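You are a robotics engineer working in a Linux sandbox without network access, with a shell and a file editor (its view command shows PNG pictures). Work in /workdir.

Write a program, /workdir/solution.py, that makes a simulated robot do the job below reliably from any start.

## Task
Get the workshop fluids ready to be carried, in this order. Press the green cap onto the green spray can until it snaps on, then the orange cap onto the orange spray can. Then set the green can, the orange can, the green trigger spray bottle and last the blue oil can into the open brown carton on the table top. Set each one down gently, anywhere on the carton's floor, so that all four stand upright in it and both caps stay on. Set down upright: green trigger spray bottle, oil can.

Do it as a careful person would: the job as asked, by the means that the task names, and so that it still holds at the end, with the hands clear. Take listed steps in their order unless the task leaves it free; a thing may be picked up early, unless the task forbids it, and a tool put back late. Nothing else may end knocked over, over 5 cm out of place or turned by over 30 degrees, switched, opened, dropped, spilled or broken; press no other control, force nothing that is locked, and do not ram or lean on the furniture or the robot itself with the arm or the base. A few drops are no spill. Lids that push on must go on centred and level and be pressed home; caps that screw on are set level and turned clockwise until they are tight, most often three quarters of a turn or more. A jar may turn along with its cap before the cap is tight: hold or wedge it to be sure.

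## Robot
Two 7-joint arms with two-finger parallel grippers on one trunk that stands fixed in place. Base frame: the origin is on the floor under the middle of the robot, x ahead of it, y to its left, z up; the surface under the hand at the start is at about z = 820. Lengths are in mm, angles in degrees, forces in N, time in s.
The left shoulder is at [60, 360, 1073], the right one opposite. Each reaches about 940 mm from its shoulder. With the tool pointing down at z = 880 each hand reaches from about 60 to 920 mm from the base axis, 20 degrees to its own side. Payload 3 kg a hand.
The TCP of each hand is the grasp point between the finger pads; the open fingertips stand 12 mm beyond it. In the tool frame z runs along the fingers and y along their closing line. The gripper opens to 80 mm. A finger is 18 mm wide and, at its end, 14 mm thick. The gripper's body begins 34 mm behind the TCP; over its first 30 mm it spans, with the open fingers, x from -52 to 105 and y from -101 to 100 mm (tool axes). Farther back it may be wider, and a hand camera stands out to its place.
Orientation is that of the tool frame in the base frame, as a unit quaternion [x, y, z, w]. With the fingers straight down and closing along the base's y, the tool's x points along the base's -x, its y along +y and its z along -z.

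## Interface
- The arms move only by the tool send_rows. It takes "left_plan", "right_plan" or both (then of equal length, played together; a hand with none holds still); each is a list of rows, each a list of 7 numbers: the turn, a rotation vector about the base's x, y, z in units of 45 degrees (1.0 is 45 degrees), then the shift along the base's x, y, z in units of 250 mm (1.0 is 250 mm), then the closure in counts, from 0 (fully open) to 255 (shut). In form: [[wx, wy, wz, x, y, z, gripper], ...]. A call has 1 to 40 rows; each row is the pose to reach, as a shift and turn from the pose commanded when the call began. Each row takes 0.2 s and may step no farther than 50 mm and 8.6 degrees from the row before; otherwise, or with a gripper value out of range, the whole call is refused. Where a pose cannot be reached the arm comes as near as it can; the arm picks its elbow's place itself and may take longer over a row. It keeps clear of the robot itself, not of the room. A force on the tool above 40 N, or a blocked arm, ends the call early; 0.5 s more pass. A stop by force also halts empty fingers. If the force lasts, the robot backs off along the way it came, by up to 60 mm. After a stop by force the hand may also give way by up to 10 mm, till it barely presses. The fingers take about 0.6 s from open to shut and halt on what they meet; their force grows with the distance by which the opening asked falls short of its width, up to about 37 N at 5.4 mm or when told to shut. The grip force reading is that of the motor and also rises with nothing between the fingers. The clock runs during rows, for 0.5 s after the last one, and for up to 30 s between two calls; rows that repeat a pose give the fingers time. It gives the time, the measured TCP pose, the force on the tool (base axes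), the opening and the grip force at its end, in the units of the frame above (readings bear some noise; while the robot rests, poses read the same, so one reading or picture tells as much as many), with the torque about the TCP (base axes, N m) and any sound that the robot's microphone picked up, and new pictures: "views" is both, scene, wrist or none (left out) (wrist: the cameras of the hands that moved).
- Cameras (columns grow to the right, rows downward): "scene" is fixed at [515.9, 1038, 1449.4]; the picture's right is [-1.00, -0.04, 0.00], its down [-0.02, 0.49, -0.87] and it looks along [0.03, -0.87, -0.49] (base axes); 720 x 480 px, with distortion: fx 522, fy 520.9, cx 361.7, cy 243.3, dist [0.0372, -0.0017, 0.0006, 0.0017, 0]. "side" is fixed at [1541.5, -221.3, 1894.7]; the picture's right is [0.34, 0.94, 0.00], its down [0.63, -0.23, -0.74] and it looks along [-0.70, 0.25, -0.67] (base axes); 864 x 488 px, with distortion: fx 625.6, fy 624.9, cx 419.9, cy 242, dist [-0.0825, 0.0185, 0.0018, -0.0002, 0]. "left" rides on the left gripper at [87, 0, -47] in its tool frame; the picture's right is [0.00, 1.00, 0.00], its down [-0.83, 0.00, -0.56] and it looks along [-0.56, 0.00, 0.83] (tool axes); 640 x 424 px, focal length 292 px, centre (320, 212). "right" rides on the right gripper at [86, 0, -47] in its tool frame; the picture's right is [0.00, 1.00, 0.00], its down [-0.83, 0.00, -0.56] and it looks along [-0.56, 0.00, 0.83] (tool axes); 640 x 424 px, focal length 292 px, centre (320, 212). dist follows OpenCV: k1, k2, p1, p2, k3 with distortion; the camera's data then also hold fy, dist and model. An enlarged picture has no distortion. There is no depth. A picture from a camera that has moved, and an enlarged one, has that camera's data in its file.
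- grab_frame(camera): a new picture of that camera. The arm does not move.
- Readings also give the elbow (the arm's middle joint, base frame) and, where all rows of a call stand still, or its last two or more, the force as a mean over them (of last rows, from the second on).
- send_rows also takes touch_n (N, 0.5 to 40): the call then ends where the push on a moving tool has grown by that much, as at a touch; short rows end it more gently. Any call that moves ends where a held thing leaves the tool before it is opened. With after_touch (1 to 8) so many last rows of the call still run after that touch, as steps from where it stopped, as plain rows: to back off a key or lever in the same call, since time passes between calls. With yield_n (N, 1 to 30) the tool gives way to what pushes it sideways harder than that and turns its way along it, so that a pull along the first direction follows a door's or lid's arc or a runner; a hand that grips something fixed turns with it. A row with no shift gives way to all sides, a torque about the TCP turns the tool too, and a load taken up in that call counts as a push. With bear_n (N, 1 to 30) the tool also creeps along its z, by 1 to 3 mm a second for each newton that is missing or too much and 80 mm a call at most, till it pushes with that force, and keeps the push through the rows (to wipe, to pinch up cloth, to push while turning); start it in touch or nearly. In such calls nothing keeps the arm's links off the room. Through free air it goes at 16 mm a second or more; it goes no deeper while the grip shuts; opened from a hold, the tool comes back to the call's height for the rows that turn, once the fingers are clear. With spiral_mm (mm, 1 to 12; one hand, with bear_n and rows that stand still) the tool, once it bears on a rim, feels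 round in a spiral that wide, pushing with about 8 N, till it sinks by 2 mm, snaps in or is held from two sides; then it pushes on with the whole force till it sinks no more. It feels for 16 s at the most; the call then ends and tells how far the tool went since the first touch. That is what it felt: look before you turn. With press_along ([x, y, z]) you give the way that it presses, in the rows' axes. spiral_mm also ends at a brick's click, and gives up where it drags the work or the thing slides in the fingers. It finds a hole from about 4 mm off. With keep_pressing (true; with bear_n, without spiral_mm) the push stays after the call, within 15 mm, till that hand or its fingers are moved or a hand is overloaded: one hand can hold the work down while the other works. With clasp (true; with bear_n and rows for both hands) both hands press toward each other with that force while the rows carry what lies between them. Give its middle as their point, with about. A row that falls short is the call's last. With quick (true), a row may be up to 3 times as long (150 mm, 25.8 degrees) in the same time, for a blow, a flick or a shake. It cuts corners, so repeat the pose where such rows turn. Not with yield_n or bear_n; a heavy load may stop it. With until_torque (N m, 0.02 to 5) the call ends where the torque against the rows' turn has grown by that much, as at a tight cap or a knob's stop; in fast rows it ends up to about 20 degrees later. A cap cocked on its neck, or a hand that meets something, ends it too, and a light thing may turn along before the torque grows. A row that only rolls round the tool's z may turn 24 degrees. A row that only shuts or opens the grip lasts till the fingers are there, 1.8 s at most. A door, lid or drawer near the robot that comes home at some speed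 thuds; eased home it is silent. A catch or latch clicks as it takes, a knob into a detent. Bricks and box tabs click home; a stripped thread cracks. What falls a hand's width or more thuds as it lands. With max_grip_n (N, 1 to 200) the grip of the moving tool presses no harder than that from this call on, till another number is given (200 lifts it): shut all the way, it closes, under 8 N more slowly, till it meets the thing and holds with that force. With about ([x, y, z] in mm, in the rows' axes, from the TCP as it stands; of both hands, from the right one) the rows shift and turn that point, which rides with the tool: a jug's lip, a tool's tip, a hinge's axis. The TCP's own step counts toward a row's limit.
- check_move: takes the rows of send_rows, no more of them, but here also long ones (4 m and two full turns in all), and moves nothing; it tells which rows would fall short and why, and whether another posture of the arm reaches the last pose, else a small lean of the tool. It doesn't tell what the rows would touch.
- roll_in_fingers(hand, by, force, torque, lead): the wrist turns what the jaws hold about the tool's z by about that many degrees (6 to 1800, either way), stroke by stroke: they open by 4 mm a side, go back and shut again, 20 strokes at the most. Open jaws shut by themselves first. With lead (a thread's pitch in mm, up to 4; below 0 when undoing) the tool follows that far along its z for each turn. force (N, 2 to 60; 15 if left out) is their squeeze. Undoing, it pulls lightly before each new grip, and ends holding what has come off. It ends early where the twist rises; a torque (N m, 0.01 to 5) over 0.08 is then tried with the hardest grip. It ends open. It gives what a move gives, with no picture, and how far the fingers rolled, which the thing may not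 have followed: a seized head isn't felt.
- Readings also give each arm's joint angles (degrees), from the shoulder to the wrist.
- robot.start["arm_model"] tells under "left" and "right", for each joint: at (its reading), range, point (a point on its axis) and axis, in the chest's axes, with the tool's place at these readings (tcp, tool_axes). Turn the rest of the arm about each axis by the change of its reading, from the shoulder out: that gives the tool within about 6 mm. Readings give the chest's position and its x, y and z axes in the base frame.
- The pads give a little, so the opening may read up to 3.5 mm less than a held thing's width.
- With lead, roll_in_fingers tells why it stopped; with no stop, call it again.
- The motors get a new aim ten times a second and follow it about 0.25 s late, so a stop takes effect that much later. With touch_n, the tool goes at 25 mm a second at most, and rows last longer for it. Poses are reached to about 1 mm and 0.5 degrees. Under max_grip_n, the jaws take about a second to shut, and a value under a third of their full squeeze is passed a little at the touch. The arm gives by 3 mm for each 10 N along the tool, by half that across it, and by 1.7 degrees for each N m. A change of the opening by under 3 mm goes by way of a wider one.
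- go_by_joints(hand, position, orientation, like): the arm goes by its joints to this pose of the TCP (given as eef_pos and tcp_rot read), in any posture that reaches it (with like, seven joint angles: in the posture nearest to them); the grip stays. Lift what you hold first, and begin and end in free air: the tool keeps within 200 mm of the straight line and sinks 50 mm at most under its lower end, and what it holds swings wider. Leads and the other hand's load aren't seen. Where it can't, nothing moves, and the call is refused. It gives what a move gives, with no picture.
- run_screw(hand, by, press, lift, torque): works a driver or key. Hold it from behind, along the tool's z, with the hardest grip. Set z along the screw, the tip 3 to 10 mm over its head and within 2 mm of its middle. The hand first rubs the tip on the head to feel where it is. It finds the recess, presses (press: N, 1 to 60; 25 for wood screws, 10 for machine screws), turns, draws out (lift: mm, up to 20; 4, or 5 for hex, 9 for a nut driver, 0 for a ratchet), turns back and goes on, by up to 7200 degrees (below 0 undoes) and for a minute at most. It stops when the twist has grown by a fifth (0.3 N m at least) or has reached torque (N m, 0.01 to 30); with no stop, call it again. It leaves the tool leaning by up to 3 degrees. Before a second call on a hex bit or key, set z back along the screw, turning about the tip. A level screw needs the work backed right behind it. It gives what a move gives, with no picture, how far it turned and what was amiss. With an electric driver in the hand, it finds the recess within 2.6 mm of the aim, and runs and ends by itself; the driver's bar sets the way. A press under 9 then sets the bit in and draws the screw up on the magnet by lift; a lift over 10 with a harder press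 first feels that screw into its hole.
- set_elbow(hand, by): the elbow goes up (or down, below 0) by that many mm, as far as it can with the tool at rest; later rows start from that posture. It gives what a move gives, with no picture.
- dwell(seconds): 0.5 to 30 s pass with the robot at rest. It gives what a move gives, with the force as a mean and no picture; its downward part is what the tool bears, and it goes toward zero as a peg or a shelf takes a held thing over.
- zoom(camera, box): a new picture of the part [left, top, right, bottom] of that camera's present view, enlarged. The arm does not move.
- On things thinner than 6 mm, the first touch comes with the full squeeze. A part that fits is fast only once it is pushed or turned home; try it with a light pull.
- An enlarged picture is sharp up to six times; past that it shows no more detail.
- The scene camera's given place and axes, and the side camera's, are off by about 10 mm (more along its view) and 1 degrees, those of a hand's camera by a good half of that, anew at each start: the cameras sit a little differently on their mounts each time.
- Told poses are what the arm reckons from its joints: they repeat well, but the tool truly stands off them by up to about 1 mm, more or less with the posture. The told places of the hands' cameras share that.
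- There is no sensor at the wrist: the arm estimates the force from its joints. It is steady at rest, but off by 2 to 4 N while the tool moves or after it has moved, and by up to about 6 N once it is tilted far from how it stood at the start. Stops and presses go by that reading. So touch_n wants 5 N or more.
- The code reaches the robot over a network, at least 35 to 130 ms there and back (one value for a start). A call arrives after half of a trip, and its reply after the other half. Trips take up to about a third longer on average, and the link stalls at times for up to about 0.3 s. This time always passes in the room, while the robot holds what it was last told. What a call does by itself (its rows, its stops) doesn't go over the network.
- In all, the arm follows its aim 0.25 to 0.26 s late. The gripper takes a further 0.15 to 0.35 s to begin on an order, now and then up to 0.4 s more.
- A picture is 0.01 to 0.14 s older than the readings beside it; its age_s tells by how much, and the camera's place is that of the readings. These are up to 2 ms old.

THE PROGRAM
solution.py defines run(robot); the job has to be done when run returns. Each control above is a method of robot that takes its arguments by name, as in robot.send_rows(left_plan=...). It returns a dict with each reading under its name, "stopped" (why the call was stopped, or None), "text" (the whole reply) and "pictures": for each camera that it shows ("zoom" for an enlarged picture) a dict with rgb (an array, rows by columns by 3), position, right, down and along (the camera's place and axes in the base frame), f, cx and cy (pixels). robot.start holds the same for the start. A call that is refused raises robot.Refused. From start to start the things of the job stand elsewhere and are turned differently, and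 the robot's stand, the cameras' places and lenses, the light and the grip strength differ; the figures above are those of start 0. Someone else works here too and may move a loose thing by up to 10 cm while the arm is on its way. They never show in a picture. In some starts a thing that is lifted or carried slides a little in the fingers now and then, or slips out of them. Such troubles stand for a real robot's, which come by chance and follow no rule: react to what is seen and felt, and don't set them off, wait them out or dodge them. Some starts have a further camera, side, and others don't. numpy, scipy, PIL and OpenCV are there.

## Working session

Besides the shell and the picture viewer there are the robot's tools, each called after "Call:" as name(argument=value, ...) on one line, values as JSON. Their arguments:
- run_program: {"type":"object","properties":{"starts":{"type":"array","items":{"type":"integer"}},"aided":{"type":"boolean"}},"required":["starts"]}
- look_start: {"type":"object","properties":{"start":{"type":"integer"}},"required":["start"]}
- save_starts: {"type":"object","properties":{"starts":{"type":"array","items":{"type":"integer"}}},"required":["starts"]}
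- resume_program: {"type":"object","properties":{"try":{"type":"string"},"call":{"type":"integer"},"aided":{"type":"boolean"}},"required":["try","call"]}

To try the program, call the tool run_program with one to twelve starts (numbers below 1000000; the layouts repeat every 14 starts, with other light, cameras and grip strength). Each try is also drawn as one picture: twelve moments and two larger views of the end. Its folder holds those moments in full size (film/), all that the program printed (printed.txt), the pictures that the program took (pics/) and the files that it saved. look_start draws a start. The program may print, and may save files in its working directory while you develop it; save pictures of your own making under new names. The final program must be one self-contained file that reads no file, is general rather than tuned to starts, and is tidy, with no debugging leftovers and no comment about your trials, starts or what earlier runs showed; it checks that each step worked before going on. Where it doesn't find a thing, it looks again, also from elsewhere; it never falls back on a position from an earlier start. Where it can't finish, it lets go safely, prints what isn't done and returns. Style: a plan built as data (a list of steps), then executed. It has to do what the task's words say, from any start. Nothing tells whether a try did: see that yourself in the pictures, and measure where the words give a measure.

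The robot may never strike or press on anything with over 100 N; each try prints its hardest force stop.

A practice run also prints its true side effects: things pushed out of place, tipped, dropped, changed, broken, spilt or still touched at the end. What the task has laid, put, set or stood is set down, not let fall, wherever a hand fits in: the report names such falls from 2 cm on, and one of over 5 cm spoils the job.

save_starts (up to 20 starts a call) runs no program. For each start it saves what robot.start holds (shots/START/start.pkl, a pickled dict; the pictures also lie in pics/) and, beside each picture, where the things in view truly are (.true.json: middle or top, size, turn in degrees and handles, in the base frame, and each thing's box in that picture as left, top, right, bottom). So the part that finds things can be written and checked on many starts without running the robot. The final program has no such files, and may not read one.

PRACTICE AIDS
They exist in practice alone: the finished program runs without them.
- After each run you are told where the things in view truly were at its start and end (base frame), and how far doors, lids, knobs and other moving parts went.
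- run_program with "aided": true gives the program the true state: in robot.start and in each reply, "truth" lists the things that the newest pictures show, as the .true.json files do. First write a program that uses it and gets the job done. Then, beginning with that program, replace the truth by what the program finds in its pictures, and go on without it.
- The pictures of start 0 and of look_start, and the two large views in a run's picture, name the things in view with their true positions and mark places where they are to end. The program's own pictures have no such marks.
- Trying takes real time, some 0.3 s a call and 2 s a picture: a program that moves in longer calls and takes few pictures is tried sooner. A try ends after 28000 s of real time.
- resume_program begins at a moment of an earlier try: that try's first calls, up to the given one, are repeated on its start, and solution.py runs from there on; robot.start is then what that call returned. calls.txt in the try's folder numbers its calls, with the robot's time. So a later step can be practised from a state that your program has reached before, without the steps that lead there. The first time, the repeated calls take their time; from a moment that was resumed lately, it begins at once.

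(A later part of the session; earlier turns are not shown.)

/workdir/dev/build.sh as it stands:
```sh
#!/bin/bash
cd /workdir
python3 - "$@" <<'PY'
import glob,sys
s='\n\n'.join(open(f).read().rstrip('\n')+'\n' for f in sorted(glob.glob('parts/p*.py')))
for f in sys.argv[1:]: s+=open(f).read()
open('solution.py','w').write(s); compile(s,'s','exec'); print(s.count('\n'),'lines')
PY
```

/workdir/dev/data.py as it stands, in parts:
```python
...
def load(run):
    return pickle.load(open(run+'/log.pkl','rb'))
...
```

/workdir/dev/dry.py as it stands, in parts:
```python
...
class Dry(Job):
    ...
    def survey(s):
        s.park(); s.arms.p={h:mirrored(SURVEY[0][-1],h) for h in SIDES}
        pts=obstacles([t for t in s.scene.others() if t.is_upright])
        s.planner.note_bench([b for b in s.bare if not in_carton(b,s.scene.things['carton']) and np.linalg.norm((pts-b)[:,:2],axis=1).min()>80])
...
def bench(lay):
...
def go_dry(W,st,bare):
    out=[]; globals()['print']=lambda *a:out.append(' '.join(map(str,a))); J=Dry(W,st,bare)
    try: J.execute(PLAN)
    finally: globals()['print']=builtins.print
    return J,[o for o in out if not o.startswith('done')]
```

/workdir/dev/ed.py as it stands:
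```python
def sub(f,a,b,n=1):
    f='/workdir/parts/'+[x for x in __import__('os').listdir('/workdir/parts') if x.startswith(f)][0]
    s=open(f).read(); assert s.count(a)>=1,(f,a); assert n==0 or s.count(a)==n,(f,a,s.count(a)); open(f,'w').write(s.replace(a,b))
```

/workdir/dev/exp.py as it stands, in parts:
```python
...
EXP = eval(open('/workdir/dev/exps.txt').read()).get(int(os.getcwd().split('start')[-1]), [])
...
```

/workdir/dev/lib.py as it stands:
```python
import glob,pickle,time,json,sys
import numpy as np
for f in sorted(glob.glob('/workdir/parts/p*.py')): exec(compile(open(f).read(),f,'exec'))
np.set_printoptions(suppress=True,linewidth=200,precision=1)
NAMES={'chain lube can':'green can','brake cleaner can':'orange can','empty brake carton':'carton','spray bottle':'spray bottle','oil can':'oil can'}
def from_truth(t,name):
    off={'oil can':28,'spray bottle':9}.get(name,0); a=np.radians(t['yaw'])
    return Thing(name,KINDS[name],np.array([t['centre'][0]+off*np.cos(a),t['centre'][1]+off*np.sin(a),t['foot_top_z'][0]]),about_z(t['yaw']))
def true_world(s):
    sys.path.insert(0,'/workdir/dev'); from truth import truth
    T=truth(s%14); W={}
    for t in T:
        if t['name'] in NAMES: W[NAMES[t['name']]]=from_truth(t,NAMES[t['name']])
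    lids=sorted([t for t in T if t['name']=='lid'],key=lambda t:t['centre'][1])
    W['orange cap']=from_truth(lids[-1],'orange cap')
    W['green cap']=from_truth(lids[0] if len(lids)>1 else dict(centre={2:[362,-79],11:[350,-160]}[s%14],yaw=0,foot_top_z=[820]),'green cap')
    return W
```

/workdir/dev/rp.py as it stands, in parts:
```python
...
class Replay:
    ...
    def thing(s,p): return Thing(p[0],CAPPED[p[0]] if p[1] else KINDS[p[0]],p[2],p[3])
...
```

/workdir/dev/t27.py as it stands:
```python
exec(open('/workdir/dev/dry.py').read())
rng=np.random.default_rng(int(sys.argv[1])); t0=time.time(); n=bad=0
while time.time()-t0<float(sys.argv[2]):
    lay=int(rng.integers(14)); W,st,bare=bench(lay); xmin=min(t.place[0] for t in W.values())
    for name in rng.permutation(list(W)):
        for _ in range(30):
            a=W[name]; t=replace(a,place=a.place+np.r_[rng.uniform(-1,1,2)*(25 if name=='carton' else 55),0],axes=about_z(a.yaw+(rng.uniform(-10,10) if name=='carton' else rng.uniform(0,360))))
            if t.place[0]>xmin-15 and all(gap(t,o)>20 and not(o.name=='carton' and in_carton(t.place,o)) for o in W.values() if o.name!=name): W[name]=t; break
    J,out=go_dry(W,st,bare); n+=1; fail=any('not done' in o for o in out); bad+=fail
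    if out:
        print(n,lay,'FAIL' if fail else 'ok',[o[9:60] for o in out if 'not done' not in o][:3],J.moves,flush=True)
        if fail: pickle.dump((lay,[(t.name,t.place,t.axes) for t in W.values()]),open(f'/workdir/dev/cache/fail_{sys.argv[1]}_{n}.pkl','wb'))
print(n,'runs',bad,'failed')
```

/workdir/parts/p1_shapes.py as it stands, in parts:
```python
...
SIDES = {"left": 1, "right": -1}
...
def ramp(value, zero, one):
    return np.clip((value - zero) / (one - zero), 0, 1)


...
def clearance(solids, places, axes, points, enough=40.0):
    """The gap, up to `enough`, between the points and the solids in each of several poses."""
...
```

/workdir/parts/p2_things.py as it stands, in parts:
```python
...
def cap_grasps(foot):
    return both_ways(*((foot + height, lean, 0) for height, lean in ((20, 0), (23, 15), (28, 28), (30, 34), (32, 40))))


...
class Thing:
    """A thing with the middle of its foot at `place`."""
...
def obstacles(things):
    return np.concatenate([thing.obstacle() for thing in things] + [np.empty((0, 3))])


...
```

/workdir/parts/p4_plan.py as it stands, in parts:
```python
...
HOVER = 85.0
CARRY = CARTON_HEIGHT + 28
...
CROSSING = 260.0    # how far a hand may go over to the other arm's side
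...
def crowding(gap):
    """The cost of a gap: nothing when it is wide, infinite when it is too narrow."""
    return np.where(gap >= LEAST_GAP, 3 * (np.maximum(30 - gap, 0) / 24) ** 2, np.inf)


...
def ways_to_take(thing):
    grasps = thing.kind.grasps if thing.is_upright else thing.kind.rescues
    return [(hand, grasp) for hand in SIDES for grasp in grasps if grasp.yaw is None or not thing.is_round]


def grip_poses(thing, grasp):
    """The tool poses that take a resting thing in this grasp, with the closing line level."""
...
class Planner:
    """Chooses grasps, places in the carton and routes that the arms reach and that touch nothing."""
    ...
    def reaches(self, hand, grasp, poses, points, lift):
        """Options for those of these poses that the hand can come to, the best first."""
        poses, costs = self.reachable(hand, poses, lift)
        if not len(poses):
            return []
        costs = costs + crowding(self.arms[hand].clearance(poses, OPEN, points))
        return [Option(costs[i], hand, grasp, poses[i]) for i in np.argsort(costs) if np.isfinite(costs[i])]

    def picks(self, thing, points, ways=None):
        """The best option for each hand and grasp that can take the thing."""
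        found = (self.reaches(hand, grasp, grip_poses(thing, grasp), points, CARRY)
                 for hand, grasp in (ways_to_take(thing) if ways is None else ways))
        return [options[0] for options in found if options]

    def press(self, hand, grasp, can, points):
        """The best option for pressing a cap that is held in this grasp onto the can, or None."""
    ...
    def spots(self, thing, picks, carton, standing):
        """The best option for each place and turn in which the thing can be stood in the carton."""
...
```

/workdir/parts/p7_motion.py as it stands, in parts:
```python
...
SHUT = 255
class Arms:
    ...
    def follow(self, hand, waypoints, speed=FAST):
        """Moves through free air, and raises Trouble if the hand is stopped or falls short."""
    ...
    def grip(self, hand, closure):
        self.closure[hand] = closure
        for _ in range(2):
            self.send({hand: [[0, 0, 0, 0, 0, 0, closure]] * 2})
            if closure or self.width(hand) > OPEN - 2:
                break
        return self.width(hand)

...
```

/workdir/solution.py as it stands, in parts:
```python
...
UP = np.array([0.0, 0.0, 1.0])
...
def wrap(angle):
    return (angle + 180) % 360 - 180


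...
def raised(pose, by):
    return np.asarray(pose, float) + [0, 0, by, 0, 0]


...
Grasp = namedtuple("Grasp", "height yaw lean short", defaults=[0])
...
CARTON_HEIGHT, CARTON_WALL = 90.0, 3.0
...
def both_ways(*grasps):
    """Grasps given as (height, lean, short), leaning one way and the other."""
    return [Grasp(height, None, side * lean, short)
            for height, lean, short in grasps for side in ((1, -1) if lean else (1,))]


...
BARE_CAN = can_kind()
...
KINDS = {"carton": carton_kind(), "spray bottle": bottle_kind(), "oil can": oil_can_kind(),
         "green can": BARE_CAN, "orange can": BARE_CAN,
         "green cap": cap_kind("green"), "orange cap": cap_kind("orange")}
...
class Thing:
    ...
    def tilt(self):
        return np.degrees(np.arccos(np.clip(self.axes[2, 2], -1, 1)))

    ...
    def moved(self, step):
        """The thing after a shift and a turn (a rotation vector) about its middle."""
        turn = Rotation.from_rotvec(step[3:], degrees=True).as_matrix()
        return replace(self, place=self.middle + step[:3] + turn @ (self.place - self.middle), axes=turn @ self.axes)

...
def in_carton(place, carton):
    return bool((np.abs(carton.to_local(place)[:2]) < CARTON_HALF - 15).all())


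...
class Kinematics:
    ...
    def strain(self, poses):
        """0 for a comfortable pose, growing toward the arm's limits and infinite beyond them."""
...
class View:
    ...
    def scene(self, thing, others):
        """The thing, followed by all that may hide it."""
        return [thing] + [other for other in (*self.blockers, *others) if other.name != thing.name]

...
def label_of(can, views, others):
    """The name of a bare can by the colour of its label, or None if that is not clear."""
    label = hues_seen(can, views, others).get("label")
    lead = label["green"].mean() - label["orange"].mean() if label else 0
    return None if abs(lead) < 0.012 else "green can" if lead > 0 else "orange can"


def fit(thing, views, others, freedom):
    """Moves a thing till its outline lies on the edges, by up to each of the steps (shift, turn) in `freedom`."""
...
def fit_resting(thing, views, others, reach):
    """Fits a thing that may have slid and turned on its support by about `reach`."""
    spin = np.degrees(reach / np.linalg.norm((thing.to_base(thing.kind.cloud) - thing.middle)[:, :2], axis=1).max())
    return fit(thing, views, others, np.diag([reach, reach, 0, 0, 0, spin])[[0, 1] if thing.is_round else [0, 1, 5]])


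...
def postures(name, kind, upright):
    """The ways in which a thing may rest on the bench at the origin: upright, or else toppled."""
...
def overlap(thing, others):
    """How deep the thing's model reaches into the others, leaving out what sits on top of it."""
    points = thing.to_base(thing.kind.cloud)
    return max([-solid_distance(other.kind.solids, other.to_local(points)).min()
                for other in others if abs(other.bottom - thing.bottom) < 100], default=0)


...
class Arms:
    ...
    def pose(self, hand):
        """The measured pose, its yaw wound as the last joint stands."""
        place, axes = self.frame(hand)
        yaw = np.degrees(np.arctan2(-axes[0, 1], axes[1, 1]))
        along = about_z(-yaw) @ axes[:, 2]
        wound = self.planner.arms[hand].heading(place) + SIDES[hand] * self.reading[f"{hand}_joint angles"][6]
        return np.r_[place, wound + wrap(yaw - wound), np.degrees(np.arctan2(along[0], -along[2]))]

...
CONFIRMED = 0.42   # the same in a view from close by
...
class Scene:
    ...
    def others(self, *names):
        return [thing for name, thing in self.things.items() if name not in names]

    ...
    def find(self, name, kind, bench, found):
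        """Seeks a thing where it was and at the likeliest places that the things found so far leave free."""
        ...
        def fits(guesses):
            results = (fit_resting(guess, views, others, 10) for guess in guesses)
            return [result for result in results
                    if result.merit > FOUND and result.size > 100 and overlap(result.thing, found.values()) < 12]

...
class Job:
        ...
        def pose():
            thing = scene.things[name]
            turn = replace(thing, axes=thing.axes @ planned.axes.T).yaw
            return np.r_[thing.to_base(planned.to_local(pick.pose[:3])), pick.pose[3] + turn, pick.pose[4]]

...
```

Call:
run_program(starts=[1001,1008], aided=true)

```text
start 1001: the program ran to its end; ended at 543 s after 309 calls; force stops 0; side effects: none; picture: runs/027_start1001/film.png
truly, at the start (base frame, mm): chain lube can middle [782.0, -325.0, 901.0], turned -70.0 degrees; brake cleaner can middle [715.0, 305.0, 901.0], turned -95.0 degrees; empty brake carton middle [771.0, 48.0, 865.0], turned -96.0 degrees; spray bottle middle [600.0, 196.0, 932.0], turned 77.0 degrees; oil can middle [526.0, 24.0, 913.0], turned -48.0 degrees; spray bottle trigger middle [593.0, 166.0, 1000.0], turned to -0.0 degrees (shut 0.0, open 20.0); lid middle [600.0, 309.0, 843.0], turned -90.0 degrees; lid middle [610.0, -191.0, 843.0], turned -90.0 degrees
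truly, at the end (base frame, mm): chain lube can middle [812.0, -11.0, 904.0], turned -84.0 degrees; brake cleaner can middle [831.0, 152.0, 904.0], turned -117.0 degrees; empty brake carton middle [771.0, 48.0, 865.0], turned -96.0 degrees; spray bottle middle [727.0, 101.0, 935.0], turned 68.0 degrees; oil can middle [738.0, -7.0, 916.0], turned -127.0 degrees
truly, parts that move: spray bottle trigger turns from 0 (shut) to 20 (open) degrees: -0 at the start, -0 to -0 on the way, -0 at the end; sliding jaw slides from 0 (shut) to 125 (open) mm: 0 at the start, 0 to 0 on the way, 0 at the end; red rebound knob turns from 0 (shut) to 180 (open) degrees: 0 at the start, 0 to 0 on the way, 0 at the end
151 exp: toppled green can 90 [ 750. -430.  820.]
151 trouble: exp
174 exp: clearing green can right (17, None, -119, 7)
208 trouble: the right hand has no free way
252 exp: clearing green can right (85, None, -90, 7)

start 1008: the program ran to its end; ended at 587 s after 318 calls; force stops 0; side effects: none; picture: runs/027_start1008/film.png
truly, at the start (base frame, mm): chain lube can middle [792.0, -263.0, 901.0], turned 49.0 degrees; brake cleaner can middle [670.0, 584.0, 901.0], turned -109.0 degrees; empty brake carton middle [790.0, 94.0, 865.0], turned -90.0 degrees; spray bottle middle [550.0, 215.0, 932.0], turned -99.0 degrees; oil can middle [516.0, 69.0, 913.0], turned -179.0 degrees; spray bottle trigger middle [555.0, 246.0, 1000.0], turned to -0.0 degrees (shut 0.0, open 20.0); lid middle [600.0, 344.0, 843.0], turned -90.0 degrees; lid middle [610.0, -156.0, 843.0], turned -90.0 degrees
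truly, at the end (base frame, mm): chain lube can middle [838.0, -14.0, 904.0], turned 23.0 degrees; brake cleaner can middle [738.0, -14.0, 904.0], turned -128.0 degrees; empty brake carton middle [790.0, 94.0, 865.0], turned -90.0 degrees; spray bottle middle [821.0, 93.0, 935.0], turned 165.0 degrees; oil can middle [794.0, 182.0, 916.0], turned 150.0 degrees
truly, parts that move: spray bottle trigger turns from 0 (shut) to 20 (open) degrees: -0 at the start, -0 to -0 on the way, -0 at the end; sliding jaw slides from 0 (shut) to 125 (open) mm: 0 at the start, 0 to 0 on the way, 0 at the end; red rebound knob turns from 0 (shut) to 180 (open) degrees: 0 at the start, 0 to 0 on the way, 0 at the end
66 exp: toppled green cap 90 [ 550. -280.  820.]
102 exp: toppled green cap 180 [ 550. -280.  820.]
102 trouble: exp
126 exp: clearing green cap right (14, None, -148, 0)
206 exp: clearing green cap right (30, None, -58, 6)
```

```bash
cd /workdir/dev; export OPENBLAS_NUM_THREADS=1; python3 - <<'E'
import pickle,numpy as np
for run in ['027_start1008']:
    D=pickle.load(open(f'/workdir/runs/{run}/log.pkl','rb'))
    for k,l in enumerate(D['log']):
        r=l['last']
        if l['cam']=='left' and (abs(r['left_eef_pos'][0]-400)<5 or abs(r['left_eef_pos'][0]-680)<5): print(k,l['tag'],np.int32(r['left_eef_pos']),np.int32(r['left_joint angles']),np.int32(r['left_elbow']),'|',np.int32(r['right_joint angles']),np.int32(r['right_elbow']))
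E
grep -n go_by ../runs/027_start1008/calls.txt ../runs/027_start1001/calls.txt | cut -c1-200; grep -n -B14 -A14 'no free way' ../runs/027_start1001/trace.txt | cut -c1-220
```

```text
10 survey [ 679  300 1220] [  11    8   -5   87   -1   79 -159] [ 185  343 1374] | [  11    8   -5   86    0   80 -159] [ 187 -343 1373]
18 survey [ 400  469 1250] [ -8 -40 -13 131   8  81 -69] [ -87  357 1364] | [ -6 -41 -14 131   7  81 -68] [ -88 -365 1364]
28 survey [ 680  300 1219] [   0    8    6   87   -2   79 -157] [ 187  350 1374] | [   1    8    4   87   -2   79 -158] [ 188 -349 1372]
33 survey [ 400  469 1250] [-21 -39  -4 131  14  83 -76] [ -70  316 1369] | [  0 -42 -18 131   3  81 -65] [ -95 -388 1359]
43 survey [ 680  299 1219] [ -12    9   20   86   -4   80 -156] [ 190  359 1373] | [   6    8    0   87   -1   79 -158] [ 187 -345 1372]
49 survey [ 400  469 1250] [ -5 -41 -14 131   6  82 -67] [ -88  365 1363] | [  0 -42 -18 131   3  81 -64] [ -93 -384 1359]
59 survey [ 680  299 1219] [   2    8    4   87   -2   79 -158] [ 187  349 1373] | [   6    8    0   86   -1   80 -159] [ 188 -346 1373]
74 pack [ 400  470 1249] [ -6 -40 -14 131   7  81 -68] [ -88  365 1363] | [ 34  43 -17  62  23  41 -17] [ 300 -223 1247]
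91 survey [ 399  470 1249] [ -5 -41 -15 131   6  82 -68] [ -89  367 1364] | [ -5 -41 -14 131   6  81 -67] [ -89 -367 1363]
101 survey [ 679  300 1220] [   2    8    4   87   -2   79 -158] [ 187  348 1373] | [   2    8    4   86   -2   80 -158] [ 189 -348 1373]
../runs/027_start1008/calls.txt:119:119 227.7 s go_by_joints
../runs/027_start1008/calls.txt:210:210 388.4 s go_by_joints
../runs/027_start1008/calls.txt:233:233 431.2 s go_by_joints
../runs/027_start1001/calls.txt:42:42 69.6 s go_by_joints
../runs/027_start1001/calls.txt:109:109 190.9 s go_by_joints
../runs/027_start1001/calls.txt:133:133 236.3 s go_by_joints
../runs/027_start1001/calls.txt:199:199 350.3 s go_by_joints
../runs/027_start1001/calls.txt:263:263 463.7 s go_by_joints
../runs/027_start1001/calls.txt:287:287 507.5 s go_by_joints
110-look 36 right survey
111-locate 12 missing [] carton[772, 48, 820]y84t0 spray bottle[602, 205, 820]y77t0 oil can[545, 3, 820]y-48t0 orange can[715, 305, 820]y0t0 green can[751, -429, 853]y95t90
112-## exp: clearing green can right (17, None, -119, 7)
113-186.9 l [539.8, 385.1, 1235.4, -107.4, 6.8] F[2.1, -1.8, -2.6] w79.9  
114-189.4 l [400.1, 469.8, 1249.8, -50.1, 17.9] F[1.1, -3.5, 0.5] w79.9  
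115-194.3 r [708.4, -364.2, 1091.4, 82.6, -17.0] F[-1.2, 1.4, 1.1] w79.9  
116-197.6 r [736.5, -429.3, 963.2, 0.2, -28.6] F[-1.2, 0.7, -1.7] w79.9  
117-198.8 r [737.3, -429.5, 944.1, -0.2, -29.1] F[-1.4, 1.0, -0.7] w79.9  
118-look 37 right take
119-200.3 r [737.5, -428.9, 929.5, -0.3, -28.8] F[-1.7, -1.2, 1.5] w79.9  
120-204.3 r [737.6, -429.4, 859.7, 0.1, -28.7] F[-2.7, -1.6, 1.6] w79.9  
121-look 38 right take
122-205.9 r [737.7, -429.4, 859.7, 0.1, -28.7] F[-2.6, -1.4, 1.5] w65.3  
123-207.5 r [738.5, -429.6, 889.2, 0.0, -28.6] F[-2.5, -1.0, -3.7] w65.0  
124:## trouble: the right hand has no free way
125-212.6 r [737.6, -429.1, 970.3, 0.1, -28.8] F[-3.2, -0.7, -3.6] w65.0  
126-214.0 r [737.6, -429.1, 977.7, 0.1, -28.8] F[-3.2, -0.9, -3.5] w65.0  
127-216.3 r [686.9, -379.7, 977.1, 0.1, -28.8] F[-0.6, -1.5, -3.5] w65.0  
128-217.9 r [635.4, -330.1, 977.1, 0.1, -29.0] F[-4.7, -1.5, -2.6] w65.0  
129-219.2 r [636.4, -329.6, 943.9, -0.0, -28.8] F[-2.0, -0.4, -2.8] w65.0  
130-220.4 r [635.8, -330.7, 944.2, -0.0, -28.8] F[-0.9, 0.0, -3.0] w65.0  
131-223.7 r [635.0, -329.7, 889.9, 0.1, -29.2] F[-4.0, -0.9, -1.8] w65.0  
132-226.0 r [636.0, -329.3, 860.6, 0.0, -29.1] F[-2.3, -0.4, 1.4] w65.0  (right hand): the force on the tool changed by as much as was asked; the commanded pose now l 
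133-227.3 r [635.5, -329.4, 860.6, 0.1, -28.4] F[-1.5, -0.9, 1.8] w79.9  
134-229.3 r [635.2, -329.6, 945.5, 0.1, -28.4] F[-2.3, 0.1, -0.2] w79.9  
135-look 39 right let_go
136-230.8 r [635.4, -330.0, 962.9, 0.1, -28.7] F[-1.4, -1.9, -0.1] w79.9  
137-232.8 r [517.5, -399.6, 1106.8, 25.0, -5.3] F[-2.1, 0.3, -0.9] w79.9  
138-234.9 r [399.9, -470.0, 1249.8, 49.7, 18.1] F[-0.2, 1.3, -1.3] w79.9  
```

View /workdir/runs/027_start1008/film.png

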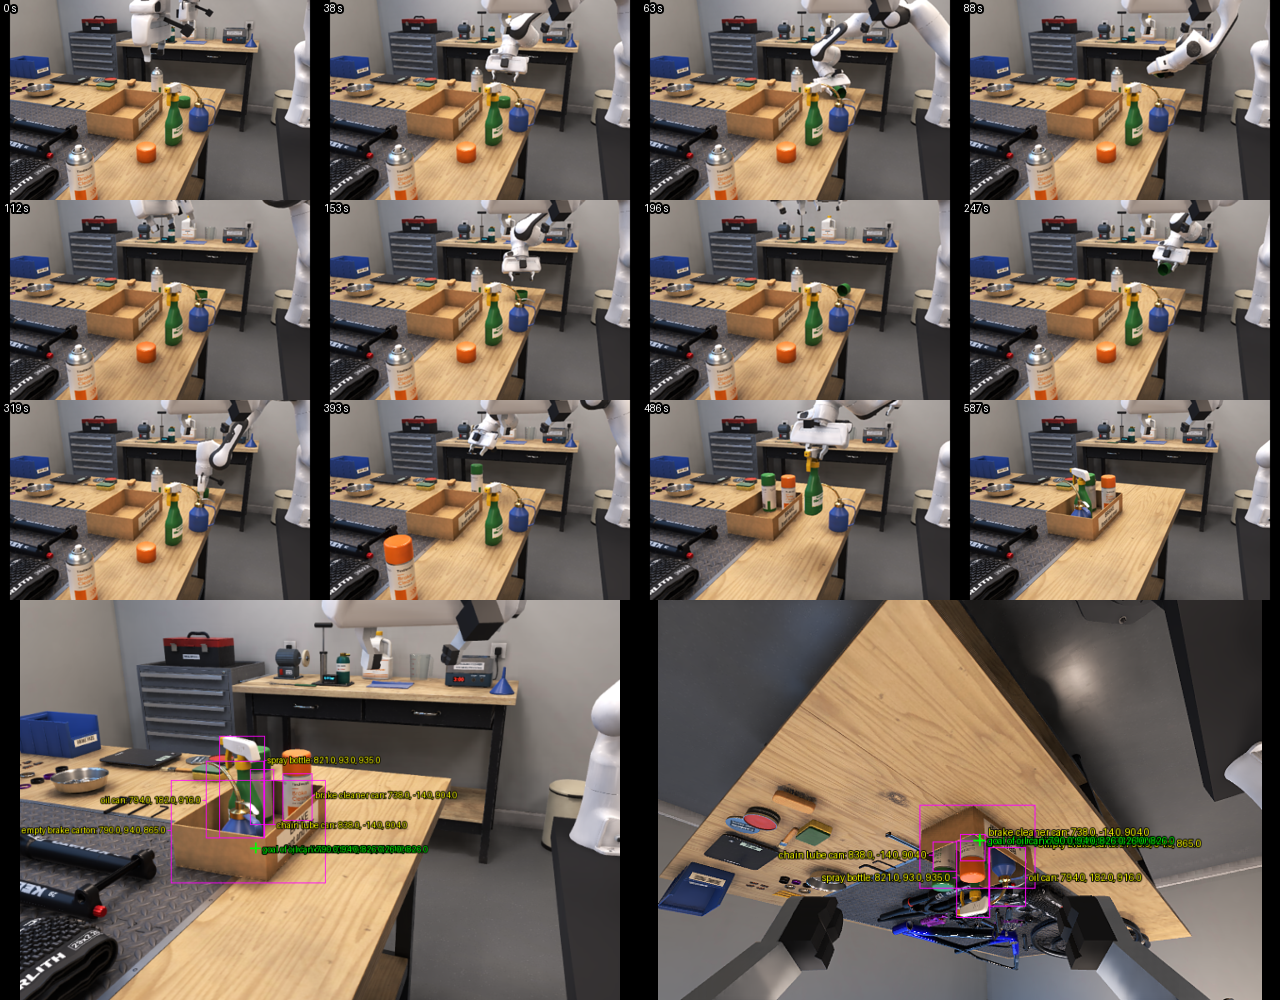

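```bash
cd /workdir/dev; export OPENBLAS_NUM_THREADS=1; ./build.sh; awk 'length>120{print FILENAME": "FNR": "length": "$0}' ../parts/p*.py | cut -c1-200; python3 - <<'E'
import ast,re,collections
s=open('/workdir/solution.py').read(); t=ast.parse(s)
names=collections.Counter(re.findall(r'[A-Za-z_]\w*',s))
defs=set()
for n in ast.walk(t):
    if isinstance(n,(ast.FunctionDef,ast.ClassDef)): defs.add(n.name)
    if isinstance(n,ast.Name) and isinstance(n.ctx,ast.Store): defs.add(n.id)
    if isinstance(n,ast.Attribute) and isinstance(n.ctx,ast.Store): defs.add(n.attr)
    if isinstance(n,ast.alias): defs.add(n.name)
print('once:',[d for d in defs if names[d]<2])
for f in ast.walk(t):
    if isinstance(f,ast.FunctionDef):
        st={n.id for n in ast.walk(f) if isinstance(n,ast.Name) and isinstance(n.ctx,ast.Store)}|{a.arg for a in f.args.args}
        ld={n.id for n in ast.walk(f) if isinstance(n,ast.Name) and isinstance(n.ctx,ast.Load)}
        u=st-ld-{'_','self','cls'}
        if u: print(f.name,u)
attrs={n.attr for n in ast.walk(t) if isinstance(n,ast.Attribute) and isinstance(n.ctx,ast.Store)}-{n.attr for n in ast.walk(t) if isinstance(n,ast.Attribute) and isinstance(n.ctx,ast.Load)}
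print(attrs)
E
```

```text
1796 lines
../parts/p2_things.py: 146: 123:     rescues = [Grasp(140, None, lean, short) for lean, short in ((88, 2), (-88, 2), (75, 2), (-75, 2), (98, 5), (-100, 2))]
../parts/p4_plan.py: 131: 125:         poses = np.concatenate([np.c_[poses[:, :3], wrap(poses[:, 3]) + winding, poses[:, 4]] for winding in (-360, 0, 360)])
../parts/p4_plan.py: 175: 121:         """The best place near its goal for a load with this tilt. If it is to lie, it must be possible to turn it up."""
../parts/p5_camera.py: 147: 124:                     grain = cv2.GaussianBlur(cv2.merge([part / (xx + yy + 0.3) for part in (xx - yy, 2 * xy)]), (0, 0), 1.3)
../parts/p5_camera.py: 206: 123:             patch, area = (image[y - r:y + r + 1, x - r:x + r + 1] for image, r in ((first, half), (second, half + reach)))
../parts/p6_find.py: 164: 126:         result = fit(start.moved(np.r_[middle - start.middle, angle * closing]), [view], others, [down, ahead, swing, across])
../parts/p8_scene.py: 58: 125:                            if "carton" in found and in_carton(guess.middle, found["carton"]) else guess for guess in guesses)
../parts/p8_scene.py: 59: 122:             return [result for result in results if kind is not BARE_CAN or label_of(result.thing, views, others) == name]
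../parts/p8_scene.py: 76: 124:         missing = [name for name in ("carton", "spray bottle", "oil can") if not self.find(name, KINDS[name], bench, found)]
../parts/p8_scene.py: 97: 122:             rival = fit_resting(replace(guess, place=guess.place + (thing.bottom - guess.bottom) * UP), views, others, 10)
../parts/p8_scene.py: 99: 122:                     and overlap(rival.thing, others) < 12 and np.linalg.norm(rival.thing.place - result.thing.place) > 8):
../parts/p9_job.py: 176: 127:             lifts = [lift for lift in lifts if lift < HOVER or np.isfinite(self.planner.arms[hand].strain(raised(pose, lift)))]
../parts/p9_job.py: 215: 123:                 or in_carton(thing.place, scene.things["carton"]) and thing.name not in scene.packed + [self.left[0].name]]
once: ['run', 'numpy']
set()
```

```bash
cd /workdir/dev; export OPENBLAS_NUM_THREADS=1; cp -r ../parts parts_v5; python3 - <<'E'
from ed import sub
sub('p2','''    rescues = [Grasp(140, None, lean, short) for lean, short in ((88, 2), (-88, 2), (75, 2), (-75, 2), (98, 5), (-100, 2))]
''','''    rescues = both_ways((140, 88, 2), (140, 75, 2)) + [Grasp(140, None, 98, 5), Grasp(140, None, -100, 2)]
''')
sub('p4','''        poses = np.concatenate([np.c_[poses[:, :3], wrap(poses[:, 3]) + winding, poses[:, 4]] for winding in (-360, 0, 360)])
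''','''        poses = np.concatenate([np.c_[poses[:, :3], wrap(poses[:, 3]) + winding, poses[:, 4]]
                                for winding in (-360, 0, 360)])
''')
sub('p4','''"""The best place near its goal for a load with this tilt. If it is to lie, it must be possible to turn it up."""''',
 '''"""The best place near its goal for a load with this tilt. If it is to lie, a hand must reach it there."""''')
sub('p5','''                    grain = cv2.GaussianBlur(cv2.merge([part / (xx + yy + 0.3) for part in (xx - yy, 2 * xy)]), (0, 0), 1.3)
''','''                    grain = cv2.merge([part / (xx + yy + 0.3) for part in (xx - yy, 2 * xy)])
                    grain = cv2.GaussianBlur(grain, (0, 0), 1.3)
''')
sub('p5','''            patch, area = (image[y - r:y + r + 1, x - r:x + r + 1] for image, r in ((first, half), (second, half + reach)))
''','''            patch, area = (image[y - r:y + r + 1, x - r:x + r + 1]
                           for image, r in ((first, half), (second, half + reach)))
''')
sub('p6','''        result = fit(start.moved(np.r_[middle - start.middle, angle * closing]), [view], others, [down, ahead, swing, across])
''','''        start = start.moved(np.r_[middle - start.middle, angle * closing])
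        result = fit(start, [view], others, [down, ahead, swing, across])
''')
sub('p8','''        def search(upright, count=4, apart=8):
            guesses = bench.guesses(postures(name, kind, upright), count, apart)
            results = fits(replace(guess, place=guess.place + CARTON_WALL * UP)
                           if "carton" in found and in_carton(guess.middle, found["carton"]) else guess for guess in guesses)
            return [result for result in results if kind is not BARE_CAN or label_of(result.thing, views, others) == name]
''','''        def supported(guess):
            inside = "carton" in found and in_carton(guess.middle, found["carton"])
            return replace(guess, place=guess.place + inside * CARTON_WALL * UP)

        def search(upright, count=4, apart=8):
            results = fits(map(supported, bench.guesses(postures(name, kind, upright), count, apart)))
            return [result for result in results
                    if kind is not BARE_CAN or label_of(result.thing, views, others) == name]
''')
sub('p8','''        missing = [name for name in ("carton", "spray bottle", "oil can") if not self.find(name, KINDS[name], bench, found)]
''','''        missing = [name for name in ("carton", "spray bottle", "oil can")
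                   if not self.find(name, KINDS[name], bench, found)]
''')
sub('p8','''            rival = fit_resting(replace(guess, place=guess.place + (thing.bottom - guess.bottom) * UP), views, others, 10)
            if (rival.merit > max(result.merit + 0.06, CONFIRMED) and rival.size > result.size / 2
                    and overlap(rival.thing, others) < 12 and np.linalg.norm(rival.thing.place - result.thing.place) > 8):
''','''            guess = replace(guess, place=guess.place + (thing.bottom - guess.bottom) * UP)
            rival = fit_resting(guess, views, others, 10)
            is_better = rival.merit > max(result.merit + 0.06, CONFIRMED) and rival.size > result.size / 2
            is_elsewhere = np.linalg.norm(rival.thing.place - result.thing.place) > 8
            if is_better and is_elsewhere and overlap(rival.thing, others) < 12:
''')
sub('p9','''            pose = arms.pose(hand)
            lifts = np.arange(20''','''            arm, pose = self.planner.arms[hand], arms.pose(hand)
            lifts = np.arange(20''')
sub('p9','np.isfinite(self.planner.arms[hand].strain(raised(pose, lift)))]','np.isfinite(arm.strain(raised(pose, lift)))]')
sub('p9','''        scene = self.scene
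        return [thing for thing in scene.others("carton") if not thing.is_upright
                or in_carton(thing.place, scene.things["carton"]) and thing.name not in scene.packed + [self.left[0].name]]
''','''        carton, due = self.scene.things["carton"], self.scene.packed + [self.left[0].name]
        return [thing for thing in self.scene.others("carton")
                if not thing.is_upright or in_carton(thing.place, carton) and thing.name not in due]
''')
E
./build.sh; awk 'length>120{print FNR": "length": "$0}' ../solution.py
(timeout 400 python3 t27.py 501 300 > o1.txt 2>&1 &); timeout 400 python3 t27.py 502 300 > o2.txt 2>&1; sleep 15; cat o1.txt o2.txt | cut -c1-220
```

```text
1806 lines
10 3 ok ['no hand has a way to work on the green cap'] ['oil can']
15 11 ok ['no hand has a way to work on the green cap'] ['green cap']
24 runs 0 failed
2 6 FAIL ['no hand has a way to work on the orange cap', 'no hand has a way to work on the orange cap', 'no hand has a way to work on the orange cap'] ['orange cap', 'orange cap', 'orange cap', 'orange cap', 'orange cap'
8 4 ok ['no hand has a way to work on the orange cap'] ['orange can']
15 9 ok ['no hand has a way to work on the orange cap'] ['orange can']
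21 6 ok ['no hand has a way to work on the orange cap'] ['spray bottle']
24 runs 1 failed
```

```bash
cd /workdir/dev; export OPENBLAS_NUM_THREADS=1; cat > t48.py <<'E'
exec(open('/workdir/dev/dry.py').read())
lay,th=pickle.load(open(sys.argv[1],'rb')); _,st,bare=bench(lay); W={n:Thing(n,KINDS[n],p,a) for n,p,a in th}
for t in W.values(): print(t.name,t.place,round(t.yaw))
J,out=go_dry(W,st,bare); print(out,J.moves); P=J.planner; S=J.scene
for t in S.things.values(): print(t.name,t.place,round(t.yaw))
can,cap=S.things['orange can'],S.things['orange cap']; oth=S.others('orange can','orange cap')
for h in SIDES:
  for g in cap_grasps(0):
    pk=P.picks(cap,obstacles(oth+[can]),[(h,g)]); pr=P.press(h,g,can,obstacles(oth))
    print(h,tuple(g),pk and round(float(pk[0].cost),1),pr and round(float(pr.cost),1))
E
python3 t48.py cache/fail_502_2.pkl
```

```text
carton [604.5  26.5 820. ] 90
spray bottle [344.1 119.3 820. ] -144
oil can [ 309.8 -129.7  820. ] 85
green cap [ 449.4 -208.   820. ] -60
green can [ 723.8 -346.1  819.5] -44
orange cap [446.6 251.8 820. ] -92
orange can [550.3 347.8 819.5] 73
['trouble: no hand has a way to work on the orange cap', 'trouble: no hand has a way to work on the orange cap', 'trouble: no hand has a way to work on the orange cap', 'trouble: no hand has a way to work on the orange cap', 'trouble: no hand has a way to work on the orange cap', 'not done: press the orange cap onto the orange can', 'not done: set the green can into the carton', 'not done: set the orange can into the carton', 'not done: set the spray bottle into the carton', 'not done: set the oil can into the carton'] ['orange cap', 'orange cap', 'orange cap', 'orange cap', 'orange cap']
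carton [604.5  26.5 820. ] 90
spray bottle [344.1 119.3 820. ] -144
oil can [ 309.8 -129.7  820. ] 85
green can [ 723.8 -346.1  819.5] -44
orange can [550.3 347.8 819.5] 73
orange cap [ 450. -430.  820.] 78
left (20, None, 0, 0) [] 0.0
left (23, None, 15, 0) [] 0.4
left (23, None, -15, 0) [] 0.3
left (28, None, 28, 0) [] 0.6
left (28, None, -28, 0) [] 0.5
left (30, None, 34, 0) [] 0.7
left (30, None, -34, 0) [] 0.6
left (32, None, 40, 0) [] 0.8
left (32, None, -40, 0) [] 0.7
right (20, None, 0, 0) 0.8 None
right (23, None, 15, 0) 0.5 None
right (23, None, -15, 0) 0.3 None
right (28, None, 28, 0) 0.6 None
right (28, None, -28, 0) 0.5 None
right (30, None, 34, 0) [] None
right (30, None, -34, 0) 0.6 None
right (32, None, 40, 0) [] None
right (32, None, -40, 0) 0.7 None
```

```bash
cd /workdir/dev; export OPENBLAS_NUM_THREADS=1; cat > t49.py <<'E'
exec(open('/workdir/dev/dry.py').read())
lay,th=pickle.load(open(sys.argv[1],'rb')); _,st,bare=bench(lay); W={n:Thing(n,KINDS[n],p,a) for n,p,a in th}
J=Dry(W,st,bare); J.survey(); P=J.planner; S=J.scene
print([tuple(map(int,b[:2])) for b in P.bare_places])
can,cap=S.things['orange can'],S.things['orange cap']; oth=S.others('orange can','orange cap')
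for h in SIDES:
  for g in cap_grasps(0):
    pk=P.picks(cap,obstacles(oth+[can]),[(h,g)]); pr=P.press(h,g,can,obstacles(oth))
    print(h,tuple(g),pk and (round(float(pk[0].cost),1),pk[0].pose),pr and round(float(pr.cost),1))
E
python3 t49.py cache/fail_502_2.pkl
```

```text
[(350, -530), (400, -530), (450, -530), (500, -530), (550, -530), (600, -530), (650, -530), (700, -530), (350, -480), (400, -480), (450, -480), (500, -480), (550, -480), (600, -480), (650, -480), (700, -480), (350, -430), (400, -430), (450, -430), (500, -430), (550, -430), (600, -430), (350, -380), (400, -380), (450, -380), (500, -380), (550, -380), (600, -380), (350, -330), (400, -330), (450, -330), (500, -330), (550, -330), (600, -330), (550, -280), (600, -280), (850, -280), (600, -230), (650, -230), (700, -230), (900, -230), (950, -230), (900, -180), (950, -180), (900, -130), (950, -130), (400, -30), (400, 20), (350, 320), (350, 370), (400, 370), (350, 420), (400, 420), (450, 420), (350, 470), (400, 470), (450, 470), (350, 520), (400, 520), (450, 520), (350, 570), (400, 570), (450, 570), (350, 620), (400, 620), (450, 620), (350, 670), (400, 670), (450, 670)]
left (20, None, 0, 0) [] 0.0
left (23, None, 15, 0) [] 0.4
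left (23, None, -15, 0) [] 0.3
left (28, None, 28, 0) [] 0.6
left (28, None, -28, 0) [] 0.5
left (30, None, 34, 0) [] 0.7
left (30, None, -34, 0) [] 0.6
left (32, None, 40, 0) [] 0.8
left (32, None, -40, 0) [] 0.7
right (20, None, 0, 0) [] None
right (23, None, 15, 0) [] None
right (23, None, -15, 0) [] None
right (28, None, 28, 0) [] None
right (28, None, -28, 0) [] None
right (30, None, 34, 0) [] None
right (30, None, -34, 0) [] None
right (32, None, 40, 0) [] None
right (32, None, -40, 0) (4.4, array([446.6, 251.8, 852. , 145. , -40. ])) None
```

```bash
cd /workdir/dev; export OPENBLAS_NUM_THREADS=1; python3 - <<'E'
from ed import sub
sub('p4','''            drawback = 3 * ramp(room, 220, 40) + np.linalg.norm(place - goal) / 250 + tilt
''','''            one_handed = any(min(side * place[1], side * goal[1]) > -CROSSING for side in SIDES.values())
            drawback = 3 * ramp(room, 220, 40) + np.linalg.norm(place - goal) / 250 + 6 * (not one_handed) + tilt
''')
E
python3 t48.py cache/fail_502_2.pkl | sed -n 8,14p
(timeout 550 python3 t27.py 503 480 > o1.txt 2>&1 &); timeout 550 python3 t27.py 504 480 > o2.txt 2>&1; sleep 15; cat o1.txt o2.txt | cut -c1-220
```

```text
['trouble: no hand has a way to work on the orange cap'] ['orange cap']
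carton [604.5  26.5 820. ] 90
green can [604.5  26.5 823. ] -14
orange can [555.2 135.8 823. ] 43
spray bottle [654.4 107.6 823. ] -75
oil can [626.2 -76.1 823. ] -30
1 3 ok ['no hand has a way to work on the orange cap'] ['orange can']
10 11 ok ['no hand has a way to work on the green cap', 'no hand has a way to work on the green cap'] ['green cap', 'green cap']
15 13 ok ['no hand has a way to work on the orange cap'] ['spray bottle']
20 4 ok ['no hand has a way to work on the orange cap'] ['spray bottle']
39 runs 0 failed
12 12 FAIL ['no hand has a way to work on the spray bottle', 'no hand has a way to work on the spray bottle', 'no hand has a way to work on the spray bottle'] ['orange can', 'orange can', 'orange can', 'orange can', 'ora
21 4 ok ['no hand has a way to work on the orange cap'] ['orange can']
23 5 ok ['no hand has a way to work on the orange cap'] ['spray bottle']
28 11 ok ['no hand has a way to work on the green cap'] ['green cap']
37 runs 1 failedTraceback (most recent call last):
  File "/workdir/dev/t48.py", line 6, in <module>
    can,cap=S.things['orange can'],S.things['orange cap']; oth=S.others('orange can','orange cap')
                                   ~~~~~~~~^^^^^^^^^^^^^^
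KeyError: 'orange cap'
```

```bash
cd /workdir/dev; export OPENBLAS_NUM_THREADS=1; cat > t50.py <<'E'
exec(open('/workdir/dev/dry.py').read())
lay,th=pickle.load(open(sys.argv[1],'rb')); _,st,bare=bench(lay); W={n:Thing(n,KINDS[n],p,a) for n,p,a in th}
for t in W.values(): print(t.name,t.place,round(t.yaw))
J,out=go_dry(W,st,bare); print(out,J.moves); P=J.planner; S=J.scene
for t in S.things.values(): print(t.name,t.place,round(t.yaw))
n=sys.argv[2]; t=S.things[n]
pk=P.picks(t,obstacles(S.others(n))); print('picks',[(p.hand,tuple(p.grasp),round(float(p.cost),1)) for p in pk])
print('free picks',[(p.hand,tuple(p.grasp),round(float(p.cost),1)) for p in P.picks(t,obstacles([]))])
print('spots',len(P.spots(t,pk,S.things['carton'],S.others('carton',n))))
E
python3 t50.py cache/fail_504_12.pkl 'spray bottle'
```

```text
carton [ 785.4 -113.2  820. ] 88
spray bottle [597.6 -83.2 820. ] 159
oil can [ 601.  -261.1  820. ] -85
green cap [ 622.9 -397.2  820. ] -17
green can [ 837.2 -558.2  819.5] 157
orange cap [620.9  79.3 820. ] -98
orange can [657.4 274.4 819.5] -62
['trouble: no hand has a way to work on the spray bottle', 'trouble: no hand has a way to work on the spray bottle', 'trouble: no hand has a way to work on the spray bottle', 'trouble: no hand has a way to work on the spray bottle', 'trouble: no hand has a way to work on the spray bottle', 'not done: set the spray bottle into the carton', 'not done: set the oil can into the carton'] ['orange can', 'orange can', 'orange can', 'orange can', 'orange can']
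carton [ 785.4 -113.2  820. ] 88
spray bottle [597.6 -83.2 820. ] 159
oil can [ 601.  -261.1  820. ] -85
green can [ 834.7 -115.2  823. ] -175
orange can [ 800. -480.  820.] -34
picks []
free picks [('left', (197, 0, 0, 0), 0.6), ('left', (200, 0, 12, 0), 3.0), ('left', (200, 0, -15, 0), 0.8), ('left', (201, 0, -30, 0), 1.5), ('left', (197, 180, 0, 0), 0.3), ('left', (200, 180, -12, 0), 2.7), ('left', (200, 180, 15, 0), 0.6), ('left', (201, 180, 30, 0), 1.2), ('right', (197, 0, 0, 0), 0.3), ('right', (200, 0, 12, 0), 0.5), ('right', (200, 0, -15, 0), 0.5), ('right', (201, 0, -30, 0), 0.8), ('right', (203, 0, -42, 0), 1.0), ('right', (197, 180, 0, 0), 0.1), ('right', (200, 180, -12, 0), 0.3), ('right', (200, 180, 15, 0), 0.3), ('right', (201, 180, 30, 0), 0.6), ('right', (203, 180, 42, 0), 1.3)]
spots 0
```

```bash
cd /workdir/dev; export OPENBLAS_NUM_THREADS=1; python3 - <<'E'
from ed import sub
sub('p4','OPEN = 80.0\n','')
sub('p1','''SIDES = {"left": 1, "right": -1}
''','''SIDES = {"left": 1, "right": -1}
OPEN = 80.0    # the gap between the open fingers
''')
sub('p2','''# against the thing's (None on a round thing), the tool's lean, and how far the TCP stays short of the axis.
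# On a lying thing the yaw turns the hand further, so that it can also take a cap by its two ends.
Grasp = namedtuple("Grasp", "height yaw lean short", defaults=[0])''','''# against the thing's (None on a round thing), the tool's lean, how far the TCP stays short of the axis,
# and the opening with which the fingers come. On a lying thing the yaw turns the hand further, so that it
# can also take a cap by its two ends.
Grasp = namedtuple("Grasp", "height yaw lean short opening", defaults=[0, OPEN])''')
sub('p4','''        costs = costs + crowding(self.arms[hand].clearance(poses, OPEN, points))
''','''        costs = costs + crowding(self.arms[hand].clearance(poses, grasp.opening, points))
''')
sub('p4','''        """The best option for each hand and grasp that can take the thing."""
        found = (self.reaches(hand, grasp, grip_poses(thing, grasp), points, CARRY)
                 for hand, grasp in (ways_to_take(thing) if ways is None else ways))
        return [options[0] for options in found if options]
''','''        """The best option for each hand and grasp that can take the thing, if need be with the fingers less open."""
        def best(opening):
            found = (self.reaches(hand, grasp._replace(opening=opening), grip_poses(thing, grasp), points, CARRY)
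                     for hand, grasp in (ways_to_take(thing) if ways is None else ways))
            return [options[0] for options in found if options]

        narrow = thing.kind.width + 20
        return best(OPEN) or (best(narrow) if narrow < OPEN else [])
''')
sub('p9','''        arms.follow(hand, [raised(pose(), HOVER - 15)], 20)
''','''        if pick.grasp.opening < OPEN:
            arms.grip(hand, round(SHUT * (1 - pick.grasp.opening / OPEN)))
        arms.follow(hand, [raised(pose(), HOVER - 15)], 20)
''')
E
python3 t50.py cache/fail_504_12.pkl 'spray bottle' 2>&1 | sed -n 8,14p
cat >> exp.py <<'E'
_picks = Planner.picks
def picks(self, thing, points, ways=None):
    o = _picks(self, thing, points, ways)
    if ('narrow',) in EXP and thing.kind.width < 40: o = [p._replace(grasp=p.grasp._replace(opening=thing.kind.width + 20)) for p in o]
    return o
Planner.picks = picks
E
cat > exps.txt <<'E'
{1003:[('narrow',)],
 1004:[('narrow',)],
}
E
./build.sh dev/spy.py dev/exp.py
```

```text
[] []
carton [ 785.4 -113.2  820. ] 88
green can [ 833.6 -142.5  823. ] -175
orange can [839.   -5.9 823. ] -30
spray bottle [738.6 -34.6 823. ] 73
oil can [ 739.4 -188.6  823. ] -107
picks [('left', (203, 0, -42, 0, 80.0), 6.2), ('left', (203, 180, 42, 0, 80.0), 6.0), ('right', (200, 0, 12, 0, 80.0), 1.6)]
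1924 lines
```

Call:
run_program(starts=[1003,1004], aided=true)

```text
start 1003: the program ran to its end; ended at 300 s after 175 calls; force stops 0; side effects: none; picture: runs/028_start1003/film.png
truly, at the start (base frame, mm): chain lube can middle [823.0, -388.0, 901.0], turned 94.0 degrees; brake cleaner can middle [698.0, 429.0, 901.0], turned -83.0 degrees; empty brake carton middle [792.0, 40.0, 865.0], turned -88.0 degrees; spray bottle middle [524.0, 166.0, 932.0], turned -18.0 degrees; oil can middle [578.0, -20.0, 913.0], turned 89.0 degrees; spray bottle trigger middle [495.0, 176.0, 1000.0], turned to -0.0 degrees (shut 0.0, open 20.0); lid middle [600.0, 335.0, 843.0], turned -90.0 degrees; lid middle [610.0, -165.0, 843.0], turned -90.0 degrees; thru axle middle [910.0, 383.0, 864.0], turned -41.0 degrees
truly, at the end (base frame, mm): chain lube can middle [847.0, -69.0, 904.0], turned 150.0 degrees; brake cleaner can middle [743.0, -42.0, 904.0], turned -151.0 degrees; empty brake carton middle [792.0, 40.0, 865.0], turned -88.0 degrees; spray bottle middle [823.0, 40.0, 935.0], turned 167.0 degrees; oil can middle [792.0, 128.0, 916.0], turned 151.0 degrees
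truly, parts that move: spray bottle trigger turns from 0 (shut) to 20 (open) degrees: -0 at the start, -0 to -0 on the way, -0 at the end; sliding jaw slides from 0 (shut) to 125 (open) mm: -0 at the start, -0 to -0 on the way, -0 at the end; red rebound knob turns from 0 (shut) to 180 (open) degrees: 0 at the start, 0 to 0 on the way, 0 at the end

start 1004: the program ran to its end; ended at 340 s after 181 calls; force stops 0; side effects: none; picture: runs/028_start1004/film.png
truly, at the start (base frame, mm): chain lube can middle [659.0, -475.0, 901.0], turned 149.0 degrees; brake cleaner can middle [543.0, 415.0, 901.0], turned 64.0 degrees; empty brake carton middle [639.0, 5.0, 865.0], turned 87.0 degrees; spray bottle middle [389.0, 122.0, 932.0], turned 179.0 degrees; oil can middle [363.0, -52.0, 913.0], turned -9.0 degrees; spray bottle trigger middle [419.0, 122.0, 1000.0], turned to -0.0 degrees (shut 0.0, open 20.0); thru axle middle [710.0, 383.0, 864.0], turned -41.0 degrees; lid middle [459.0, 250.0, 843.0], turned -90.0 degrees; lid middle [469.0, -250.0, 843.0], turned -90.0 degrees; red rebound knob middle [687.0, 460.0, 839.0], turned to 0.0 degrees (shut 0.0, open 180.0); suspension fork middle [894.0, 387.0, 855.0], turned -39.0 degrees
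truly, at the end (base frame, mm): chain lube can middle [586.0, -20.0, 904.0], turned -173.0 degrees; brake cleaner can middle [695.0, 112.0, 904.0], turned 42.0 degrees; empty brake carton middle [639.0, 5.0, 865.0], turned 87.0 degrees; spray bottle middle [599.0, 101.0, 935.0], turned -108.0 degrees; oil can middle [672.0, -44.0, 916.0], turned -78.0 degrees
truly, parts that move: spray bottle trigger turns from 0 (shut) to 20 (open) degrees: -0 at the start, -0 to -0 on the way, -0 at the end; red rebound knob turns from 0 (shut) to 180 (open) degrees: 0 at the start, 0 to 0 on the way, 0 at the end; sliding jaw slides from 0 (shut) to 125 (open) mm: 0 at the start, 0 to 0 on the way, 0 at the end
```

```bash
cd /workdir/dev; export OPENBLAS_NUM_THREADS=1; grep -E ' w(4[0-9]|3[0-9])\.' -A6 ../runs/028_start1003/trace.txt | cut -c1-150 | head -30; ./build.sh; cp -r ../parts parts_v6
```

```text
192.0 l [532.7, 164.5, 1105.8, -17.6, -30.5] F[-2.1, -2.1, -0.5] w48.0  
193.2 l [534.2, 164.7, 1091.5, -17.6, -29.8] F[-1.1, -1.4, 0.8] w48.0  
197.1 l [533.4, 165.5, 1020.7, -17.6, -29.8] F[0.4, -0.6, -0.6] w48.0  
look 33 left take
199.0 l [533.4, 165.0, 1020.8, -17.7, -30.1] F[0.0, -1.7, -0.7] w23.9  
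200.5 l [533.7, 165.1, 1050.4, -17.7, -30.1] F[0.8, -2.2, -5.4] w23.9  
202.2 l [533.5, 165.2, 1138.7, -17.7, -30.1] F[0.1, 0.2, -5.1] w23.9  
205.5 l [702.5, 169.1, 1140.6, -105.4, -29.8] F[-0.2, -2.1, -4.9] w23.9  
208.8 l [814.8, 43.4, 1141.9, -193.4, -30.2] F[-0.8, -0.1, -4.5] w23.9  
--
230.0 l [578.9, 9.2, 1036.2, -91.0, 21.0] F[0.2, -0.7, -0.3] w37.1  
231.1 l [579.0, 7.4, 1020.8, -91.2, 20.8] F[-1.2, -0.9, -0.6] w37.1  
235.1 l [579.3, 8.6, 951.0, -91.2, 20.8] F[0.2, 0.3, -0.1] w37.1  
look 38 left take
236.7 l [579.3, 8.7, 951.0, -91.0, 21.1] F[0.5, 0.2, -0.5] w17.2  
238.3 l [579.6, 9.4, 981.2, -91.1, 21.3] F[-0.5, -0.2, -4.8] w17.2  
239.9 l [579.2, 9.3, 1069.2, -91.1, 21.2] F[0.3, 0.3, -3.9] w17.2  
241.8 l [674.5, 77.0, 1070.5, -60.0, 21.0] F[0.1, 0.2, -2.5] w17.2  
243.8 l [768.0, 143.6, 1072.1, -28.9, 20.9] F[-1.4, 0.3, -5.0] w17.2  
1814 lines
```

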